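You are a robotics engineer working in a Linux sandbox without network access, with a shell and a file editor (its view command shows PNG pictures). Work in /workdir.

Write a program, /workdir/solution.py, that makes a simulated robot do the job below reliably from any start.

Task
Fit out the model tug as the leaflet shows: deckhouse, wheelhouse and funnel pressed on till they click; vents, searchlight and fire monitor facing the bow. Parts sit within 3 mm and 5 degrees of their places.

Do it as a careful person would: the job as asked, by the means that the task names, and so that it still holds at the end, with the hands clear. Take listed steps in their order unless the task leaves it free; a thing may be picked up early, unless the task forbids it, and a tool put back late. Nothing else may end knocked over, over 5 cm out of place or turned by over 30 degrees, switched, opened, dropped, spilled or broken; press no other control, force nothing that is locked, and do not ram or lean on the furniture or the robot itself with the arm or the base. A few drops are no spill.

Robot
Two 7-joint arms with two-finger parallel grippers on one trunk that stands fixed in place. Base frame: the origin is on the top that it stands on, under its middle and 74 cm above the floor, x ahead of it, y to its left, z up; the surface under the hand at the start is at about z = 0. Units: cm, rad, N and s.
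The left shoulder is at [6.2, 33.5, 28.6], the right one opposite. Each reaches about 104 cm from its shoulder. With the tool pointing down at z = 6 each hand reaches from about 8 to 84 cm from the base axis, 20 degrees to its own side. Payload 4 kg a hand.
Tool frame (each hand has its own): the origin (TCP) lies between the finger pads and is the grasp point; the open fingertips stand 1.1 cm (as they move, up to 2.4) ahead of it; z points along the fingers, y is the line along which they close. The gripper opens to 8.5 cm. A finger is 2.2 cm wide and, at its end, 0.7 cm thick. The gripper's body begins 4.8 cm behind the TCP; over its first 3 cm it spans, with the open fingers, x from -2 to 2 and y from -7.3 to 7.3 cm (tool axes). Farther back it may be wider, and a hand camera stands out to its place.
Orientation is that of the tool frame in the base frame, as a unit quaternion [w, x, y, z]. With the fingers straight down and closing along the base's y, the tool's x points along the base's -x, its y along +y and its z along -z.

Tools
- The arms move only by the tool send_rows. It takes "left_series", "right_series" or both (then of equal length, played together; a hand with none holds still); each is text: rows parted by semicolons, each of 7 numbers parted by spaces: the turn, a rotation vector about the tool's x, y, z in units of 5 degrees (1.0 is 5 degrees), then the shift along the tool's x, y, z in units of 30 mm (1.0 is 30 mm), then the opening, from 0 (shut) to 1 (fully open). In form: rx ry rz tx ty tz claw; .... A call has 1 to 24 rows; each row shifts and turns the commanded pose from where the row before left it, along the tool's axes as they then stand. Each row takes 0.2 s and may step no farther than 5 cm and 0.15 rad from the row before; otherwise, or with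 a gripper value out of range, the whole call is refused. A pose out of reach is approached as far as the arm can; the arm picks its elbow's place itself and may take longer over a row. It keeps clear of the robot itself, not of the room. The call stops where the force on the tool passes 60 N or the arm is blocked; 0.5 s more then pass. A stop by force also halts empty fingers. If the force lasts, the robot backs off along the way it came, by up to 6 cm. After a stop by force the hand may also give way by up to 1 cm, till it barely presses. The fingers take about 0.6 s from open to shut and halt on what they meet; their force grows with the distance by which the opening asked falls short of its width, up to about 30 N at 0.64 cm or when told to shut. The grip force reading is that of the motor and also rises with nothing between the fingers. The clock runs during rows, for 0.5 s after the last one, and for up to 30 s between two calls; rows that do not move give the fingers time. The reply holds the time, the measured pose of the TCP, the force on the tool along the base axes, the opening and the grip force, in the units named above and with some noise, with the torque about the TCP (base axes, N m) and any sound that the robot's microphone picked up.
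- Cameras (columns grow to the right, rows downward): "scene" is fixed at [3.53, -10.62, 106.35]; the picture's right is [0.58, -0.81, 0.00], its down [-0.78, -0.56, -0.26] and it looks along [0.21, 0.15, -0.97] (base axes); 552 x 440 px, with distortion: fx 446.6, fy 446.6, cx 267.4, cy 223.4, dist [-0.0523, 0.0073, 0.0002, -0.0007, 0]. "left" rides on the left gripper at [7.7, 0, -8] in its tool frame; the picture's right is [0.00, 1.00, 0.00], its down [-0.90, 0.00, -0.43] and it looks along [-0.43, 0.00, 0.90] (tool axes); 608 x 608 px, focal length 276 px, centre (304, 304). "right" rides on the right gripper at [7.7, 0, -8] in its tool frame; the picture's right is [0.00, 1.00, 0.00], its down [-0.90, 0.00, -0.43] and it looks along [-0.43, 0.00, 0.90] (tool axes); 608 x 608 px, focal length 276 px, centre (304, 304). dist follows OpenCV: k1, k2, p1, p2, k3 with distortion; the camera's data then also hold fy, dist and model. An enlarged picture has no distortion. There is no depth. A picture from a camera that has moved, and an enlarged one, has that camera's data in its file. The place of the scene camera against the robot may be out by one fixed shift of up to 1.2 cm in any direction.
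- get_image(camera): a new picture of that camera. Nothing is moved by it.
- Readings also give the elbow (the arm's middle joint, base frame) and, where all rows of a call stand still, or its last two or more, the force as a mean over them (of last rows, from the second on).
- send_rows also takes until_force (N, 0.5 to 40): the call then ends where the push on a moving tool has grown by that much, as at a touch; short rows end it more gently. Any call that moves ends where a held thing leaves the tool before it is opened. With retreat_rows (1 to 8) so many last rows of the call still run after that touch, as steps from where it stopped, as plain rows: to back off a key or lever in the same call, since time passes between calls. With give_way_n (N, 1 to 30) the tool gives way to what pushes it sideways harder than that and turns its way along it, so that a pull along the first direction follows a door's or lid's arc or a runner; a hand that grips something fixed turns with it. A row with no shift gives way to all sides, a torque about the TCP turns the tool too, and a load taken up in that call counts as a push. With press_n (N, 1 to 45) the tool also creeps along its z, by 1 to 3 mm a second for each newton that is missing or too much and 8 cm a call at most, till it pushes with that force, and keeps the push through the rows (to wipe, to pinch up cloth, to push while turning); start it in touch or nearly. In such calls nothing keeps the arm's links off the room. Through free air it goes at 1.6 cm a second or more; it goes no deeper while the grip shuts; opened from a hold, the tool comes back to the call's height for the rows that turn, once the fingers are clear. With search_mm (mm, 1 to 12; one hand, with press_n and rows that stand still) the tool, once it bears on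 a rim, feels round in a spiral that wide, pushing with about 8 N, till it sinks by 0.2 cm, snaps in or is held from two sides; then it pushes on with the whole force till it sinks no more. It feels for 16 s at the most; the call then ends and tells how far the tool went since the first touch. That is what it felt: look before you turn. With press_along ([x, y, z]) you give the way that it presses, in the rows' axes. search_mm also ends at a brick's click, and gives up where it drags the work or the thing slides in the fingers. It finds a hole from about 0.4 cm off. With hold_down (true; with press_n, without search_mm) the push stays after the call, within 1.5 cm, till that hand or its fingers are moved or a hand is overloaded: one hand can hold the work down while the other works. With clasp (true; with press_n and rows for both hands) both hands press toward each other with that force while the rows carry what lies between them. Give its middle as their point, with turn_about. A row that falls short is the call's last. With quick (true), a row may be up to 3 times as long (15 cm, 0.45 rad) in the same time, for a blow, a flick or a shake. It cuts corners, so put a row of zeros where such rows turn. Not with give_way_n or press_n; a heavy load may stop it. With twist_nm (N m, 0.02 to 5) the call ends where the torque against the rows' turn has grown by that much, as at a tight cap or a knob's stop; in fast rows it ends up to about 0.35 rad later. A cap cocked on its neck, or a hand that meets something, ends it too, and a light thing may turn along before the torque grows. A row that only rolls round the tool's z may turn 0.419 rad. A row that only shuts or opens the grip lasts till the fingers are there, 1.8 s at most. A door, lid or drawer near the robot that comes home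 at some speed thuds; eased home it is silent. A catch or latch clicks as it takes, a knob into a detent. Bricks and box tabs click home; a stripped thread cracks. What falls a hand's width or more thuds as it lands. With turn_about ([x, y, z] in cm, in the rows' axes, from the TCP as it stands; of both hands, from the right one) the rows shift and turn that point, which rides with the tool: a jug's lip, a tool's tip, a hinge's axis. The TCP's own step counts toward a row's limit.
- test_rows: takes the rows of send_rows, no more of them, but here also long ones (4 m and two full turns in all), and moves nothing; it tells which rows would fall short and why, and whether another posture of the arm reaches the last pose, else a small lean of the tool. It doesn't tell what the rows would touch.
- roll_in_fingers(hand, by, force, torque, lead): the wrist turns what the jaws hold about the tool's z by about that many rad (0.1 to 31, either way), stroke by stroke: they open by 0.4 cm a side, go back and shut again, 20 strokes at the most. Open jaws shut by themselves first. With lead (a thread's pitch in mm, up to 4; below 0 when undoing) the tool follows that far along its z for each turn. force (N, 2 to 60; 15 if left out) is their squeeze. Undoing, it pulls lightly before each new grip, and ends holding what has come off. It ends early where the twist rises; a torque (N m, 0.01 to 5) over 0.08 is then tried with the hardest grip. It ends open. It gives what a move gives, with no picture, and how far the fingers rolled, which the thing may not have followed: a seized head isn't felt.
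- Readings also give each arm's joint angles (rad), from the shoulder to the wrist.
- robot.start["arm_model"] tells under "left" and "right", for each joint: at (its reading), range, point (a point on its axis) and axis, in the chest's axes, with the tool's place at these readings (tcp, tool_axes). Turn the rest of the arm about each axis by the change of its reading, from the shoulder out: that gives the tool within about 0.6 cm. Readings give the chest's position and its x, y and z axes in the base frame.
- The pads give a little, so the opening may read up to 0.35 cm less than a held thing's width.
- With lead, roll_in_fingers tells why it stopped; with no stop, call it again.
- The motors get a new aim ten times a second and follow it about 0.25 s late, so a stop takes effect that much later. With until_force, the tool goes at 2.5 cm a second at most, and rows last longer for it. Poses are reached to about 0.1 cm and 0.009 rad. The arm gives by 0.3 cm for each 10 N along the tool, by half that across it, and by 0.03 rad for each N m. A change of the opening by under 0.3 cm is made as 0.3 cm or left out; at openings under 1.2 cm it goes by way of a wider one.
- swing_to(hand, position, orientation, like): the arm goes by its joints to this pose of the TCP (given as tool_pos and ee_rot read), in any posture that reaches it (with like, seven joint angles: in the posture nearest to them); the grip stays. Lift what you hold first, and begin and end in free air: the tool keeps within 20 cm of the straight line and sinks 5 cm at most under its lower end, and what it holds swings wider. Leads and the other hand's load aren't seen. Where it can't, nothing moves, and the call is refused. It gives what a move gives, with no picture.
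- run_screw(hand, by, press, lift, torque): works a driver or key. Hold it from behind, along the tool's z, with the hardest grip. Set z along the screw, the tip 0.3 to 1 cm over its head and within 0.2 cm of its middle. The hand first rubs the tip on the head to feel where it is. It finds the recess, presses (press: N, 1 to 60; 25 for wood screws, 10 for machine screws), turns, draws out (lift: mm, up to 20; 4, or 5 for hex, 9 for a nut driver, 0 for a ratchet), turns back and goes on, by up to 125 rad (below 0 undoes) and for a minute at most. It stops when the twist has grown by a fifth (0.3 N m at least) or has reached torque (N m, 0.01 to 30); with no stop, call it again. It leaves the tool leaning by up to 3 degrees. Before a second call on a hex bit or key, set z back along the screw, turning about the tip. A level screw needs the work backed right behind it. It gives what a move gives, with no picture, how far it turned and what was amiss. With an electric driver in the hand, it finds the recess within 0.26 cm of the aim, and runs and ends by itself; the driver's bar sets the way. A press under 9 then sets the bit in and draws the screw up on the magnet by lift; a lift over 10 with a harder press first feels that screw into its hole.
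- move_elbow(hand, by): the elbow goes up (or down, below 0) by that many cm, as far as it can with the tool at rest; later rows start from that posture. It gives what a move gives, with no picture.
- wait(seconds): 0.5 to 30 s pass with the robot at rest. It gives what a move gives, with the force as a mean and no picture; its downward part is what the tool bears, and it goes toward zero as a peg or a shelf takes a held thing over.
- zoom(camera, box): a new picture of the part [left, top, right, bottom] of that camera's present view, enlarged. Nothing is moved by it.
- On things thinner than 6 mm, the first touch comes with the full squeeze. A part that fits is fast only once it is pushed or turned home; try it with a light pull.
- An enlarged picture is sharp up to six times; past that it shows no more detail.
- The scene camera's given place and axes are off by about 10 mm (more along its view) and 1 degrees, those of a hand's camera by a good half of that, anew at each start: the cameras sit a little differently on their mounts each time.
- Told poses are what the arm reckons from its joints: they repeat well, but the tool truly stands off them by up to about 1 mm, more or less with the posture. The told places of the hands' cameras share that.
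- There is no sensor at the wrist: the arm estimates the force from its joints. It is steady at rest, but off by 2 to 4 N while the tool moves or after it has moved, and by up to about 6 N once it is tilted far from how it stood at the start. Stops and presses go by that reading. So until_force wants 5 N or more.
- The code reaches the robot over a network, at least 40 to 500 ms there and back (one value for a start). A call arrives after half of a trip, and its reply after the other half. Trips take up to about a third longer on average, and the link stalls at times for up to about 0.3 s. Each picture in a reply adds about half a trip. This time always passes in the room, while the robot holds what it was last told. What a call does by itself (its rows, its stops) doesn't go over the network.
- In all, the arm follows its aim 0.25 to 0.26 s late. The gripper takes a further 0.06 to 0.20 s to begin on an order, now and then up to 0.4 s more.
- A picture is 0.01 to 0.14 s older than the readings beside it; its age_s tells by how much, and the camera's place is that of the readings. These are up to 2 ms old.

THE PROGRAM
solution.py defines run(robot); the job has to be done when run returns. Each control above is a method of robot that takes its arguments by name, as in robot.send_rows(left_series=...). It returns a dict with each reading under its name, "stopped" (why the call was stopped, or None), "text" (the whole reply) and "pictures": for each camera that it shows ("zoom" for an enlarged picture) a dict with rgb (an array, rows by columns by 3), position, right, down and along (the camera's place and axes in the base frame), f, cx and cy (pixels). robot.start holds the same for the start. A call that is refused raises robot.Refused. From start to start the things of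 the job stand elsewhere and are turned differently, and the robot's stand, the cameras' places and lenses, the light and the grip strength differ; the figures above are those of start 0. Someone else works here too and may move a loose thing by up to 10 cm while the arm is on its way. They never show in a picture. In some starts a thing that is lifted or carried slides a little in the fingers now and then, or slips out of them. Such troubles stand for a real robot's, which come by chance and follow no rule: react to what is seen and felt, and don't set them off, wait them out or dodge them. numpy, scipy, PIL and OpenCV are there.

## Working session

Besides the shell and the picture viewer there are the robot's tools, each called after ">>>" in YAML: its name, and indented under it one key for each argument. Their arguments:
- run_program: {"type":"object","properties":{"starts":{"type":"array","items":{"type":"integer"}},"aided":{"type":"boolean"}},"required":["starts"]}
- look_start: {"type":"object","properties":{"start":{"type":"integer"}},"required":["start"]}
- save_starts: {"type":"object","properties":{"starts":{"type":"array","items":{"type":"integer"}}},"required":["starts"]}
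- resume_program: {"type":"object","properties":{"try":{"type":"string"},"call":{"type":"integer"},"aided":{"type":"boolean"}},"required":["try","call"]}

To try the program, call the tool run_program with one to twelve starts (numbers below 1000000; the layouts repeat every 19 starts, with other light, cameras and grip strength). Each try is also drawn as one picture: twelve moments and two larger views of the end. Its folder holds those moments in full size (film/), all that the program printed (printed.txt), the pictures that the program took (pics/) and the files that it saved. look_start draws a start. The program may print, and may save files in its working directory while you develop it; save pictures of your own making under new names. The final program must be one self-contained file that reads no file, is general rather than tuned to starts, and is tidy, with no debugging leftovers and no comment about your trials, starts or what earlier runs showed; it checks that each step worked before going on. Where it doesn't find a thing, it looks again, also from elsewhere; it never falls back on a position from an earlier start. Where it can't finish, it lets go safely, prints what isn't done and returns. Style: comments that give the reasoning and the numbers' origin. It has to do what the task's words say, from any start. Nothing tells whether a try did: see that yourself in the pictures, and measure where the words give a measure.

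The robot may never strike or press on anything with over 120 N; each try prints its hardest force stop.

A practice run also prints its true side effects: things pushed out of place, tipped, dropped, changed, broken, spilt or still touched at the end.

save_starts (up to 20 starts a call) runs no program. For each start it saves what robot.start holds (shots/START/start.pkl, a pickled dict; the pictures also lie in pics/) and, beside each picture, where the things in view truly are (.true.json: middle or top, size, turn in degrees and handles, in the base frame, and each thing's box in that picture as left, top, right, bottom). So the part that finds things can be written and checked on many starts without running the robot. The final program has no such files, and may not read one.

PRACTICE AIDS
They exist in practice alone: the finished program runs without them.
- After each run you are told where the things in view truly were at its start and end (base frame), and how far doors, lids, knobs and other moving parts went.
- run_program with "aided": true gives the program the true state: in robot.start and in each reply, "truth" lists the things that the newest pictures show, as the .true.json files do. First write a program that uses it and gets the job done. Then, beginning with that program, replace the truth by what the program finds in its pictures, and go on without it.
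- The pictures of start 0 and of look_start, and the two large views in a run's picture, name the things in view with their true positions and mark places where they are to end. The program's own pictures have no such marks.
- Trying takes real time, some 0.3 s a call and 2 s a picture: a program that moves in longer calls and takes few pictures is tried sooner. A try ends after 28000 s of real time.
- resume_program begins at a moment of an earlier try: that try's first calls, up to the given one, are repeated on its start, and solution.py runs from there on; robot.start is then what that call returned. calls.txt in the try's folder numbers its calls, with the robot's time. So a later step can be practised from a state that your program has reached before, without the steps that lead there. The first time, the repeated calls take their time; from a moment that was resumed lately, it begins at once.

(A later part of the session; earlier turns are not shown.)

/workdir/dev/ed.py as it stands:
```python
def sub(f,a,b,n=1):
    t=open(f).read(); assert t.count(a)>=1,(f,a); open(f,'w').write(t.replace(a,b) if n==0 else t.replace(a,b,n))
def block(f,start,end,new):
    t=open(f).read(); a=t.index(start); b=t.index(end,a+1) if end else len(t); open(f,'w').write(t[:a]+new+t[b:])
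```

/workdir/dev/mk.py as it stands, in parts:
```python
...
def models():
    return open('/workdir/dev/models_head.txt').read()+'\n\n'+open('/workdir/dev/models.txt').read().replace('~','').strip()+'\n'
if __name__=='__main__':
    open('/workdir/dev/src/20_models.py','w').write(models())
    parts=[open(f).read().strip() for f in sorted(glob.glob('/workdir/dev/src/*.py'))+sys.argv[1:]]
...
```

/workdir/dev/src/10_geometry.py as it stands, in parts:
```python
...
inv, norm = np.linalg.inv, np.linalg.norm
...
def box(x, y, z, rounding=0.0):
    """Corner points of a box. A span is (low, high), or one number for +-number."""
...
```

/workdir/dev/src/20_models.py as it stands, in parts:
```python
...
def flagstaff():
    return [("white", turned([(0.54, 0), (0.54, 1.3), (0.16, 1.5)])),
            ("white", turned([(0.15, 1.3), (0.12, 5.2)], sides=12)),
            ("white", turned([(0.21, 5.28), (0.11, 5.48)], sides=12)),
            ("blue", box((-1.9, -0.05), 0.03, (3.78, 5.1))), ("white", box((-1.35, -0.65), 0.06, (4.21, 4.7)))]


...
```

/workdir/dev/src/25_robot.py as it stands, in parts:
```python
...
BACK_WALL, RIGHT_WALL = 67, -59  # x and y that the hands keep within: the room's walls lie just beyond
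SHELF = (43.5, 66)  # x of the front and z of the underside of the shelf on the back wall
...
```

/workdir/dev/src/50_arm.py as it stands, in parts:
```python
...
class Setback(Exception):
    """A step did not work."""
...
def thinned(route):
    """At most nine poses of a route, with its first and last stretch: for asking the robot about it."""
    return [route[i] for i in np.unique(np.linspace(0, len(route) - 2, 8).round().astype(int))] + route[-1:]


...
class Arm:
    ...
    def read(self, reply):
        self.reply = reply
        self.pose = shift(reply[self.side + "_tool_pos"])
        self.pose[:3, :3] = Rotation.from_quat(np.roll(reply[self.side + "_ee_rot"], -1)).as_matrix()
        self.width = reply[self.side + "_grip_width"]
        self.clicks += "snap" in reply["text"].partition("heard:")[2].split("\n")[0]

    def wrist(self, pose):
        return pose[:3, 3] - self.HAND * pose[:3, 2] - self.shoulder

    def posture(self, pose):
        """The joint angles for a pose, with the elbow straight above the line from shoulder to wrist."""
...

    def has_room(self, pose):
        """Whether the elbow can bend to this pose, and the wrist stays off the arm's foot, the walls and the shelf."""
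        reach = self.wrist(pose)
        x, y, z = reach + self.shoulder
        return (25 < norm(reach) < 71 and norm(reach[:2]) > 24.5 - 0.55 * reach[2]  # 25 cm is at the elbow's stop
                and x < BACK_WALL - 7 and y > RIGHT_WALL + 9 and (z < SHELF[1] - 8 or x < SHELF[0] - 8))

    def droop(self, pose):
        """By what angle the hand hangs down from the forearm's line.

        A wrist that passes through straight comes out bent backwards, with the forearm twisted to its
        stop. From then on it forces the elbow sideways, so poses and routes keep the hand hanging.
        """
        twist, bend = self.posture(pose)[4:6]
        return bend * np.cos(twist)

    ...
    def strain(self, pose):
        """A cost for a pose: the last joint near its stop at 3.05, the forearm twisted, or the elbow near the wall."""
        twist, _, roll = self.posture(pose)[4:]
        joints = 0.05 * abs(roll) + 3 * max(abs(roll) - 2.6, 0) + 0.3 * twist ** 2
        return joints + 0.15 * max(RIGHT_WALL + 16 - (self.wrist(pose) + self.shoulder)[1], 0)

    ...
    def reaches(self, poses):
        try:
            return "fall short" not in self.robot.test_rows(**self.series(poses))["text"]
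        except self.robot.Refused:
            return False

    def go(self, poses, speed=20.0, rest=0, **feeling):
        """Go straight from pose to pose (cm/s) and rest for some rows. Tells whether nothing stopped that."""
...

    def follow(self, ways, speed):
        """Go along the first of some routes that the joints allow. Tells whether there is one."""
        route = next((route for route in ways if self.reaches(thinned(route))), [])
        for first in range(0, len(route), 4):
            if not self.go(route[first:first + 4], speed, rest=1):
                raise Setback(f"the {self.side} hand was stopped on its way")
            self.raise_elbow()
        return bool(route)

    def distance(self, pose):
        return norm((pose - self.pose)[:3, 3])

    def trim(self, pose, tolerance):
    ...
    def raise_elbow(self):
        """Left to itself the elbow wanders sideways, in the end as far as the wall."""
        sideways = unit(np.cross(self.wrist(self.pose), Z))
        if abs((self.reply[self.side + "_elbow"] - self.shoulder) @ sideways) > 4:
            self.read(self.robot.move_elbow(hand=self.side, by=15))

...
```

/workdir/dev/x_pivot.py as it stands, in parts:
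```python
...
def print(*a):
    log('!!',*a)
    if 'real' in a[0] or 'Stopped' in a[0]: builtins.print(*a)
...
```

>>> run_program:
  starts: [274,275,266]
  aided: true

```text
start 274: the program ran to its end; ended at 792 s after 541 calls; force stops 0; side effects: none; picture: runs/027_start274/film.png
truly, at the start (base frame, cm): tug hull on its plinth middle [29.0, 2.1, 3.8], turned -179.0 degrees; wheelhouse roof middle [46.4, -27.6, 1.7], turned 52.0 degrees; brass searchlight middle [39.0, -32.3, 2.1], turned 12.0 degrees; red fire monitor middle [21.6, -20.2, 0.4], turned -87.0 degrees; yellow mast middle [34.3, -21.2, 5.9], turned -75.0 degrees; cowl vent middle [37.0, 36.1, 2.5], turned -23.0 degrees; cowl vent middle [42.4, 20.3, 0.6], turned 15.0 degrees; green anchor windlass middle [34.5, -33.2, 1.9], turned 27.0 degrees; blue towing winch middle [22.9, 26.1, 2.0], turned 94.0 degrees; orange lifeboat middle [24.3, 40.5, 2.0], turned 109.0 degrees; flagstaff middle [28.6, 26.1, 3.6], turned -90.0 degrees; white deckhouse middle [46.0, 30.4, 2.5], turned 17.0 degrees; brown wheelhouse middle [42.4, -17.1, 2.4], turned 51.0 degrees; yellow funnel middle [25.0, 33.0, 3.2], turned -130.0 degrees; tug leaflet middle [59.9, -0.4, 13.3], turned -86.0 degrees; wheelhouse board middle [34.8, -25.0, 0.8], turned -90.0 degrees
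truly, at the end (base frame, cm): tug hull on its plinth middle [29.0, 2.1, 3.8], turned -179.0 degrees; wheelhouse roof middle [46.4, -27.6, 1.7], turned 52.0 degrees; brass searchlight middle [39.0, -32.3, 2.1], turned 12.0 degrees; red fire monitor middle [22.9, -12.0, 0.4], turned 75.0 degrees; yellow mast middle [34.3, -21.2, 5.9], turned -75.0 degrees; cowl vent middle [37.0, 36.1, 2.5], turned -23.0 degrees; cowl vent middle [42.4, 20.3, 0.6], turned 15.0 degrees; green anchor windlass middle [34.5, -33.2, 1.9], turned 27.0 degrees; blue towing winch middle [22.9, 26.1, 2.0], turned 94.0 degrees; orange lifeboat middle [24.3, 40.5, 2.0], turned 109.0 degrees; flagstaff middle [28.6, 26.1, 3.6], turned -90.0 degrees; white deckhouse middle [46.0, 30.4, 2.5], turned 17.0 degrees; brown wheelhouse middle [42.4, -17.1, 2.4], turned 51.0 degrees; yellow funnel middle [25.0, 33.0, 3.2], turned -130.0 degrees; deckhouse board middle [34.8, 32.0, 0.8], turned -90.0 degrees; wheelhouse board middle [34.8, -25.0, 0.8], turned -90.0 degrees
 (8,8)t get hold of the fire monitor
 (8,8) (48,32) c-0.03 x0.3[11.0, 0.2, 0.12] w1.1 touch t12 y-96 z1.7; w1.22 cage t93 y-76 z0.4; free t93 y-76 z0.4;
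 (2,2) (48,28) c0.05 x-0.3[15.0, 0.1, 0.12] w1.06 touch t17 y-147 z1.4; w1.22 cage t93 y-118 z0.4; free t93 y-118 z0.4;
 (0,0) (3,3) (3,3) (3,3) (3,3) (3,3) (3,3)in the fingers as it should be
 (0,0)Stopped: end.
1190s real, cpu 118, 275 MB, elbow -40, wrist 0

start 275: the program ran to its end; ended at 599 s after 446 calls; force stops 1, the hardest at 85 N; side effects: none; picture: runs/027_start275/film.png
truly, at the start (base frame, cm): tug hull on its plinth middle [29.6, -5.0, 3.8], turned 145.0 degrees; wheelhouse roof middle [26.9, -29.2, 1.8], turned -171.0 degrees; brass searchlight middle [30.2, -39.7, 2.1], turned -67.0 degrees; red fire monitor middle [44.7, -32.7, 2.2], turned 107.0 degrees; yellow mast middle [40.1, -33.9, 5.9], turned -32.0 degrees; cowl vent middle [36.4, 29.0, 2.5], turned -177.0 degrees; cowl vent middle [23.4, 26.4, 2.5], turned -153.0 degrees; green anchor windlass middle [30.3, -35.1, 1.9], turned 26.0 degrees; blue towing winch middle [23.8, 17.2, 2.3], turned 56.0 degrees; orange lifeboat middle [29.6, 32.9, 2.0], turned -152.0 degrees; flagstaff middle [28.3, 20.7, 3.6], turned -88.0 degrees; white deckhouse middle [41.2, 17.3, 2.5], turned -85.0 degrees; brown wheelhouse middle [38.3, -40.2, 2.4], turned 101.0 degrees; yellow funnel middle [43.0, 30.9, 3.2], turned 39.0 degrees; tug leaflet middle [61.5, 5.4, 13.3], turned -91.0 degrees; wheelhouse board middle [34.8, -31.5, 0.8], turned -89.0 degrees
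truly, at the end (base frame, cm): tug hull on its plinth middle [29.6, -5.0, 3.8], turned 145.0 degrees; wheelhouse roof middle [26.9, -29.2, 1.8], turned -171.0 degrees; brass searchlight middle [30.2, -39.7, 2.1], turned -67.0 degrees; red fire monitor middle [37.0, -24.3, 1.3], turned 112.0 degrees; yellow mast middle [34.7, -33.9, 2.3], turned -65.0 degrees; cowl vent middle [36.4, 29.0, 2.5], turned -177.0 degrees; cowl vent middle [23.4, 26.4, 2.5], turned -153.0 degrees; green anchor windlass middle [30.3, -35.1, 1.9], turned 26.0 degrees; blue towing winch middle [23.8, 17.2, 2.3], turned 56.0 degrees; orange lifeboat middle [29.6, 32.9, 2.0], turned -152.0 degrees; flagstaff middle [28.3, 20.7, 3.6], turned -88.0 degrees; white deckhouse middle [41.2, 17.3, 2.5], turned -85.0 degrees; brown wheelhouse middle [38.3, -40.2, 2.4], turned 101.0 degrees; yellow funnel middle [43.0, 30.9, 3.2], turned 39.0 degrees; blue t-shirt middle [35.9, 55.1, 3.9], its own corners (two of the hem, then the upper outer ends) [[27.8, 55.6, 0.6], [35.4, 57.4, 0.5], [37.5, 45.3, 0.5], [29.8, 62.4, 0.7]], the middle of its top edge [45.1, 49.9, 0.6], 17% lying open; wheelhouse board middle [34.8, -31.5, 0.8], turned -89.0 degrees
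 (56,27) c-0.02 x0.2[11.0, 0.2, 0.12] w1.12 touch t17 y122 z2.4; w1.21 cage t93 y79 z1.3; free t93 y79 z1.3;
 (0,0) (56,22) c0.14 x0.2[15.0, 0.1, 0.12] w1.08 touch t22 y116 z2.3; w1.21 cage t93 y62 z1.3; free t93 y62 z1.3;
 (0,0) (48,30) c0.07 x0.2[15.0, 0.1, 0.3] w1.12 touch t22 y126 z2.5; w1.4 cage t109 y100 z1.4; free t93 y101 z1.3;
 (0,0) (48,44) c-0.39 x0.2 (56,29) c-0.10 x0.2[8.0, 0.3, 0.3] w1.15 touch t22 y94 z2.5; w1.44 cage t93 y78 z1.3; free t93 y78 z1.3;
 (0,0) (48,37) c-0.15 x0.2[8.0, 0.3, 0.12] w1.08 touch t17 y135 z2.4; w1.15 cage t93 y112 z1.3; free t93 y112 z1.3;
Stopped: end.
968s real, cpu 65, 275 MB, elbow -52, wrist 0

start 266: the program ran to its end; ended at 649 s after 512 calls; force stops 0; side effects: none; picture: runs/027_start266/film.png
truly, at the start (base frame, cm): tug hull on its plinth middle [22.8, 0.5, 3.8], turned 6.0 degrees; wheelhouse roof middle [36.4, -39.3, 1.8], turned 180.0 degrees; red fire monitor middle [37.8, -20.0, 2.2], turned 83.0 degrees; yellow mast middle [31.9, -19.3, 5.0], turned 76.0 degrees; cowl vent middle [28.5, 36.7, 2.5], turned -46.0 degrees; cowl vent middle [18.9, 31.2, 2.5], turned -27.0 degrees; blue towing winch middle [33.2, 12.4, 1.2], turned -101.0 degrees; orange lifeboat middle [39.6, 15.7, 1.5], turned 13.0 degrees; flagstaff middle [23.6, 21.1, 3.6], turned -90.0 degrees; white deckhouse middle [37.7, 27.9, 2.5], turned 77.0 degrees; brown wheelhouse middle [26.3, -36.3, 2.4], turned -136.0 degrees; yellow funnel middle [22.1, 25.6, 3.2], turned -102.0 degrees; tug leaflet middle [57.4, -6.0, 13.3], turned -92.0 degrees; deckhouse board middle [29.8, 27.0, 0.8], turned -90.0 degrees; wheelhouse board middle [29.8, -30.0, 0.8], turned -90.0 degrees; orange t-shirt middle [53.0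, 52.3, 3.9], its own corners (two of the hem, then the upper outer ends) [[55.4, 46.2, 0.5], [50.7, 51.3, 0.5], [54.0, 63.1, 0.5], [56.8, 54.7, 0.5]], the middle of its top edge [55.2, 53.9, 8.0], 17% lying open
truly, at the end (base frame, cm): tug hull on its plinth middle [22.8, 0.5, 3.8], turned 6.0 degrees; wheelhouse roof middle [36.4, -39.3, 1.8], turned 180.0 degrees; brass searchlight middle [18.3, -19.1, 1.2], turned 98.0 degrees; red fire monitor middle [38.8, -28.3, 2.2], turned 125.0 degrees; yellow mast middle [29.1, -22.1, 1.2], turned -43.0 degrees; cowl vent middle [28.5, 36.7, 2.5], turned -46.0 degrees; cowl vent middle [18.9, 31.2, 2.5], turned -27.0 degrees; green anchor windlass middle [15.8, -24.0, 0.9], turned 14.0 degrees; blue towing winch middle [33.2, 12.4, 1.2], turned -101.0 degrees; orange lifeboat middle [39.6, 15.7, 1.5], turned 13.0 degrees; flagstaff middle [23.6, 21.1, 3.6], turned -90.0 degrees; white deckhouse middle [37.7, 27.9, 2.5], turned 77.0 degrees; brown wheelhouse middle [26.3, -36.3, 2.4], turned -136.0 degrees; yellow funnel middle [22.1, 25.6, 3.2], turned -102.0 degrees; blue t-shirt middle [30.9, 55.1, 3.9], its own corners (two of the hem, then the upper outer ends) [[22.8, 55.6, 0.6], [30.4, 57.4, 0.5], [32.5, 45.3, 0.5], [24.8, 62.4, 0.7]], the middle of its top edge [40.1, 49.9, 0.6], 17% lying open; wheelhouse board middle [29.8, -30.0, 0.8], turned -90.0 degrees
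 (10,10) (56,23) c0.10 x0.2[11.0, 0.2, 0.12] w1.08 touch t18 y57 z2.3; w1.19 cage t0 y67 z2.2; free t0 y67 z2.2;
 (3,3) (56,20) c0.23 x0.2[15.0, 0.1, 0.12] w1.16 touch t22 y60 z2.7; w1.24 cage t93 y65 z1.3; free t93 y64 z1.3;
 (2,2) (56,21) c0.19 x0.3[15.0, 0.1, 0.3] w1.08 touch t21 y45 z2.3; w1.4 cage t15 y44 z2.3; free t0 y56 z2.2;
 (3,3) (56,35) c-0.34 x0.2[0.1, 0.55, 0.12] w1.08 touch t8 y75 z2.5; w1.19 cage t0 y117 z2.1; free t0 y117 z2.2;
 (8,8) (48,36) c-0.13 x-0.3[8.0, 0.3, 0.3] w1.11 touch t5 y-180 z2.9; w1.4 cage t93 y-168 z1.3; free t93 y-168 z1.3;
 (48,38) c-0.17 x0.2[8.0, 0.3, 0.12] w1.11 touch t22 y73 z2.3; w1.19 cage t0 y125 z2.2; free t0 y125 z2.2;
Stopped: end.
1060s real, cpu 67, 283 MB, elbow -54, wrist 0
```

```bash
cd /workdir; rm -rf runs/027*/pics; cd dev; for s in 275 266; do ./lg 027_start$s 230 | grep -B2 -E "MOVED.*mast|passed|blocked|WIDE" | grep -v "^--" | cut -c1-210 | head -24; echo; done; ./lg 027_start274 200 | grep -E "^PLAN fire|found fire" | sed -n '16,22p'; sed -n '/def stage/,/^def /p' src/30_view.py | head -40
```

```text
 WIDE 1 [11.0, -50.2, 66.69] [31.0, -26.05, 32.08] [-1.208, 0.452, -1.979, 1.897, 0.422, 1.443, 2.276]
 found searchlight v[0, 1, 2, 3] 4:72/90/100 low 0.93 c=[30.19 -39.64 2.16] t0 y-68 TRUE d=[0 -0.1 -0.1] t0 y-67
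 found fire monitor v[0, 1, 2, 3] 3:68/92/100 low 0.88 c=[44.71 -32.57 2.15] t0 y108 TRUE d=[0 -0.1 0.1] t0 y107
 ** MOVED #68 yellow mast [40.1, -33.9, 5.9] y-32 t0 -> [38.9, -34.1, 5.9] y-34 t13
 go fit_out #68 t=109 p=[43.45 -33.43 8.56] F=[1. -2. -1.] w=0.95 row 3 : the force on the tool passed its limit at 85 N (the readings are from after the stop)
 ** MOVED #69 red fire monitor [44.7, -32.7, 2.2] y107 t0 -> [44.7, -32.3, 2.1] y109 t23
 ** MOVED #69 yellow mast [38.9, -34.1, 5.9] y-34 t13 -> [34.7, -33.9, 2.4] y-65 t80
 found fire monitor v[27, 28] 4:80/88/100 low -0.00 c=[50.01 -23.99 0.44] t93 y-162 TRUE d=[0.1 -0.1 0] t93 y-162
PLAN fire monitor right 2s at 516s #229 final=False w=1.15 y=[-0.98 0.22 0] tip=[-0.07 -0.43 0.38] lean 48->30 spare 1.5 take=[50.81 -24.71 2.66] leave=[40.04 -23.92 3.63]
 WIDE 234 [38.78, -49.8, 48.91] [51.27, -26.15, 3.98] [-0.459, 1.072, -0.326, 1.461, -0.431, 1.164, 2.409]
 take fire monitor v[29] 4:79/84/100 c=[50.06 -24.05 0.44] t93 y-162 TRUE d=[0 0 0] t93 y-162
 WIDE 237 [39.39, -47.99, 49.31] [51.24, -25.85, 3.7] [-0.405, 1.059, -0.227, 1.475, -0.529, 1.18, 2.482]
 WIDE 238 [39.81, -47.69, 48.8] [50.96, -24.99, 2.85] [-0.394, 1.072, -0.234, 1.487, -0.531, 1.154, 2.489]
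 WIDE 239 [39.9, -47.39, 48.9] [50.83, -24.77, 2.65] [-0.387, 1.07, -0.232, 1.496, -0.531, 1.141, 2.485]
 WIDE 240 [39.69, -47.8, 48.9] [50.89, -24.78, 2.66] [-0.398, 1.07, -0.241, 1.504, -0.538, 1.129, 2.498]
 WIDE 241 [39.92, -47.28, 48.99] [50.89, -24.79, 2.61] [-0.386, 1.068, -0.225, 1.499, -0.541, 1.138, 2.491]
 WIDE 242 [39.81, -47.28, 49.1] [50.92, -24.67, 2.79] [-0.384, 1.065, -0.227, 1.501, -0.543, 1.138, 2.489]
 go grip #242 t=334 p=[50.92 -24.67 2.79] F=[2. -1. 3.] w=1.12 
 WIDE 243 [38.58, -47.01, 51.21] [50.86, -24.76, 6.15] [-0.391, 1.009, -0.236, 1.497, -0.532, 1.199, 2.45]
 found fire monitor v[37, 38] 4:81/87/100 low -0.04 c=[50.03 -23.93 0.41] t92 y-164 TRUE d=[0.1 -0.1 0] t93 y-164
PLAN fire monitor right 2s at 664s #301 final=False w=1.15 y=[-0.97 0.24 0] tip=[-0.07 -0.42 0.38] lean 48->44 spare 1.5 take=[50.8 -24.67 2.66] leave=[25.75 -17.06 2.6]
 WIDE 305 [38.52, -49.79, 49.29] [51.22, -26.08, 3.97] [-0.463, 1.059, -0.311, 1.494, -0.473, 1.136, 2.423]
 take fire monitor v[39] 4:78/89/100 c=[50.08 -24.01 0.45] t92 y-164 TRUE d=[0 0 -0.1] t93 y-164
 WIDE 308 [39.08, -47.8, 49.88] [51.21, -25.87, 3.67] [-0.407, 1.042, -0.209, 1.513, -0.571, 1.147, 2.501]

 found searchlight v[0, 1, 2, 3] 1:56/59/100 low 0.01 c=[18.32 -19.02 1.25] t2 y99 TRUE d=[0 -0.1 -0.1] t0 y98
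 found fire monitor v[0, 1, 2, 3] 3:69/84/100 low 0.94 c=[37.83 -19.86 2.22] t2 y82 TRUE d=[0 -0.1 0] t0 y83
 ** MOVED #65 yellow mast [31.9, -19.3, 5.0] y76 t0 -> [32.5, -19.2, 5.0] y77 t6
 ** MOVED #66 red fire monitor [37.8, -20.0, 2.2] y83 t0 -> [39.3, -17.5, 0.7] y-42 t119
 ** MOVED #66 yellow mast [32.5, -19.2, 5.0] y77 t6 -> [33.8, -19.4, 4.8] y78 t22
 ** MOVED #67 red fire monitor [39.3, -17.5, 0.7] y-42 t119 -> [39.3, -17.6, 0.4] y-45 t93
 ** MOVED #67 yellow mast [33.8, -19.4, 4.8] y78 t22 -> [30.7, -19.3, 5.0] y77 t12
 ** MOVED #69 yellow mast [30.6, -19.4, 5.0] y77 t13 -> [30.1, -19.6, 4.9] y78 t19
 ** MOVED #70 yellow mast [30.1, -19.6, 4.9] y78 t19 -> [29.0, -22.1, 1.2] y-171 t91
 found fire monitor v[22, 23] 4:76/89/100 low 0.97 c=[38.5 -28.41 1.39] t91 y-140 TRUE d=[0.1 0 -0.1] t93 y-140
PLAN fire monitor right 2s at 428s #189 final=False w=1.12 y=[-0.97 0.24 0] tip=[-0.12 -0.56 0.32] lean 56->20 spare 1.5 take=[39.59 -28.85 3.39] leave=[39.87 -29.6 3.74]
 WIDE 195 [38.01, -53.8, 46.31] [40.77, -30.24, 4.7] [-0.562, 1.143, -0.436, 1.478, -0.15, 1.395, 2.566]
 take fire monitor v[24] 4:79/90/100 c=[38.55 -28.43 1.33] t91 y-140 TRUE d=[0.1 0 0] t93 y-140
 WIDE 198 [39.8, -49.1, 47.81] [40.64, -30.08, 4.43] [-0.431, 1.1, -0.201, 1.491, -0.319, 1.422, 2.733]
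 WIDE 199 [39.99, -48.92, 47.59] [39.78, -29.02, 3.49] [-0.422, 1.107, -0.208, 1.531, -0.325, 1.375, 2.738]
 WIDE 200 [40.0, -48.79, 47.6] [39.68, -28.95, 3.39] [-0.421, 1.105, -0.204, 1.536, -0.326, 1.368, 2.73]
 WIDE 201 [39.91, -48.91, 47.8] [39.65, -28.8, 3.43] [-0.422, 1.101, -0.209, 1.545, -0.326, 1.36, 2.735]
 WIDE 202 [40.11, -48.91, 47.39] [39.7, -28.89, 3.32] [-0.421, 1.11, -0.209, 1.532, -0.321, 1.372, 2.735]
 WIDE 203 [39.9, -49.03, 47.59] [39.6, -28.9, 3.45] [-0.426, 1.105, -0.211, 1.541, -0.325, 1.367, 2.733]
 WIDE 204 [40.09, -48.9, 47.51] [39.68, -28.92, 3.4] [-0.422, 1.108, -0.213, 1.532, -0.319, 1.372, 2.731]
 trim 4 calls, left [0.03 -0.04 0.01] 0.0055
 WIDE 205 [40.09, -48.9, 47.51] [39.68, -28.91, 3.42] [-0.422, 1.108, -0.213, 1.532, -0.319, 1.372, 2.731]
 go grip #205 t=279 p=[39.68 -28.91 3.42] F=[-3. 4. -2.] w=1.16 
 WIDE 206 [38.61, -48.42, 50.3] [39.66, -28.87, 6.89] [-0.424, 1.033, -0.209, 1.557, -0.339, 1.415, 2.716]

 found fire monitor v[40, 41] 4:81/84/100 low 0.07 c=[29.13 -11.99 0.52] t93 y-101 TRUE d=[0 0.1 -0.1] t93 y-101
PLAN fire monitor right 3s at 760s #358 final=False w=2.11 y=[0 0 -1.] tip=[-0.49 -0.47 1.05] lean 3->3 spare 1.5 take=[29.43 -10.9 2.62] leave=[29.43 -10.93 2.62]
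 found fire monitor v[45, 46] 4:79/85/100 low 0.04 c=[29.11 -11.98 0.48] t93 y-101 TRUE d=[0 0.1 -0.1] t93 y-101
PLAN fire monitor right 4s at 819s #387 final=False w=2.11 y=[0 0 -1.] tip=[-0.49 -0.47 1.05] lean 3->3 spare 1.5 take=[29.45 -10.89 2.61] leave=[29.44 -10.94 2.61]
 found fire monitor v[50, 51] 4:80/86/100 low 0.06 c=[29.06 -12.05 0.51] t93 y-103 TRUE d=[0 0 -0.1] t93 y-103
PLAN fire monitor right 35s at 904s #414 None
 found fire monitor v[52, 53] 4:80/85/100 low 0.01 c=[29.04 -12.07 0.45] t93 y-103 TRUE d=[0.1 0.1 0] t93 y-103
    def stage(self, things):
        """Name the things, each a shape and its pose, that may hide others."""
        self.screens = [self.hand] + things
        self._covered = None

    def covered(self):
        """A mask of the pixels that the staged things account for."""
        if self._covered is None:
            self._covered = np.zeros(self.size[::-1], np.uint8)
            for shape, pose in self.screens:
                for solid in shape.solids:
                    seen = apply(inv(self.camera) @ pose, solid)
                    if seen[:, 2].max() > 1:
                        cv2.fillConvexPoly(self._covered, cv2.convexHull(self.pixels(seen).astype(np.int32)), 1)
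            self._covered[[0, -1]] = self._covered[:, [0, -1]] = 1
            self._covered = cv2.dilate(self._covered, np.ones((7, 7), np.uint8))
        return self._covered

    def pixels(self, points):
        """Columns and rows of points that are given in the camera's frame."""
        return self.centre + self.f * points[..., :2] / np.maximum(points[..., 2:], 0.5)

    def project(self, points):
        return self.pixels(apply(inv(self.camera), points))

    def shows(self, points, apart_from=None):
        """Which points of the base frame are in the picture and behind none of its screens."""
        pixels = self.project(points)
        shown = ((pixels > 3) & (pixels < self.size - 4)).all(1)
        for shape, pose in self.screens:
            if shape is not apart_from and shown.any():
                back = inv(pose)
                shown[shown] = ~shape.hides(apply(back, points[shown]), apply(back, self.camera[:3, 3]), -0.06)
        return shown

    def sample(self, pixels, blur=SHARPEST):
        """The opponent channels at rows of pixels."""
        if blur not in self._smooth:
            self._smooth[blur] = cv2.GaussianBlur(self._smooth[SHARPEST], (0, 0), np.sqrt(blur ** 2 - SHARPEST ** 2))
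        return sample(self._smooth[blur], pixels) / np.float32(STEPS)
```

```bash
cd /workdir/dev; python3 - <<'E'
from ed import *
f='src/50_arm.py'
block(f,"    def has_room(","    def droop(",'''    def wall_gap(self, pose):
        """How far the elbow is from the right wall, while it is up."""
        heading, lean = self.posture(pose)[:2]
        return self.shoulder[1] - self.sign * self.UPPER_ARM * np.sin(lean) * np.sin(heading) - RIGHT_WALL

    def has_room(self, pose):
        """Whether the elbow can bend to this pose, and the arm stays off its own foot, the walls and the shelf."""
        reach = self.wrist(pose)
        x, y, z = reach + self.shoulder
        return (25 < norm(reach) < 71 and norm(reach[:2]) > 24.5 - 0.55 * reach[2]  # 25 cm is at the elbow's stop
                and x < BACK_WALL - 7 and y > RIGHT_WALL + 9 and (z < SHELF[1] - 8 or x < SHELF[0] - 8)
                and (reach[1] > 0 or self.wall_gap(pose) > 16.5))  # it is 6 cm thick and may wander by 8

''')
sub(f,"0.15 * max(RIGHT_WALL + 16 - (self.wrist(pose) + self.shoulder)[1], 0)","0.25 * max(21 - self.wall_gap(pose), 0)")
block(f,"    def follow(","    def distance(",'''    def follow(self, ways, speed):
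        """Go along the first of some routes that the joints allow. Tells whether there is one."""
        route = ahead = next((route for route in ways if self.reaches(thinned(route))), [])
        while ahead:
            count = 1 if self.reply[self.side + "_elbow"][1] < RIGHT_WALL + 22 else 4  # the elbow wanders by up to 3 cm a step
            arrived, ahead = self.go(ahead[:count], speed, rest=1), ahead[count:]
            self.raise_elbow()
            if not arrived:
                raise Setback(f"the {self.side} hand was stopped on its way")
        return bool(route)

''')
f='src/20_models.py'
for g in (f,'models.txt'):
    sub(g,'''            ("blue", box((-1.9, -0.05), 0.03, (3.78, 5.1))), ("white", box((-1.35, -0.65), 0.06, (4.21, 4.7)))]''',
'''            ("blue", np.vstack([box((-1.9, -0.05), 0, (3.78, 5.1)), box((-1.8, -0.15), 0.03, (3.9, 5))])),  # no edge to grip
            ("white", box((-1.35, -0.65), 0.06, (4.21, 4.7)))]''') if '("blue", box((-1.9, -0.05), 0.03' in open(g).read() else print('not in',g)
E
grep -n -A6 "def flagstaff" models.txt; cat mk.py
```

```text
not in models.txt
47:def flagstaff():
48-    return [("white", turned([(~0.54, 0), (~0.54, ~1.3), (~0.16, ~1.5)])),
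49-            ("white", turned([(~0.15, 1.3), (~0.12, 5.2)], sides=12)),
50-            ("white", turned([(~0.21, ~5.28), (~0.11, ~5.48)], sides=12)),
51-            ("blue", box((~-1.9, -0.05), ~0.03, (~3.78, ~5.1))), ("white", box((~-1.35, ~-0.65), 0.06, (~4.21, ~4.7)))]
52-
53-
import sys,glob,re
def models():
    return open('/workdir/dev/models_head.txt').read()+'\n\n'+open('/workdir/dev/models.txt').read().replace('~','').strip()+'\n'
if __name__=='__main__':
    open('/workdir/dev/src/20_models.py','w').write(models())
    parts=[open(f).read().strip() for f in sorted(glob.glob('/workdir/dev/src/*.py'))+sys.argv[1:]]
    open('/workdir/solution.py','w').write('\n\n\n'.join(parts)+'\n')
```

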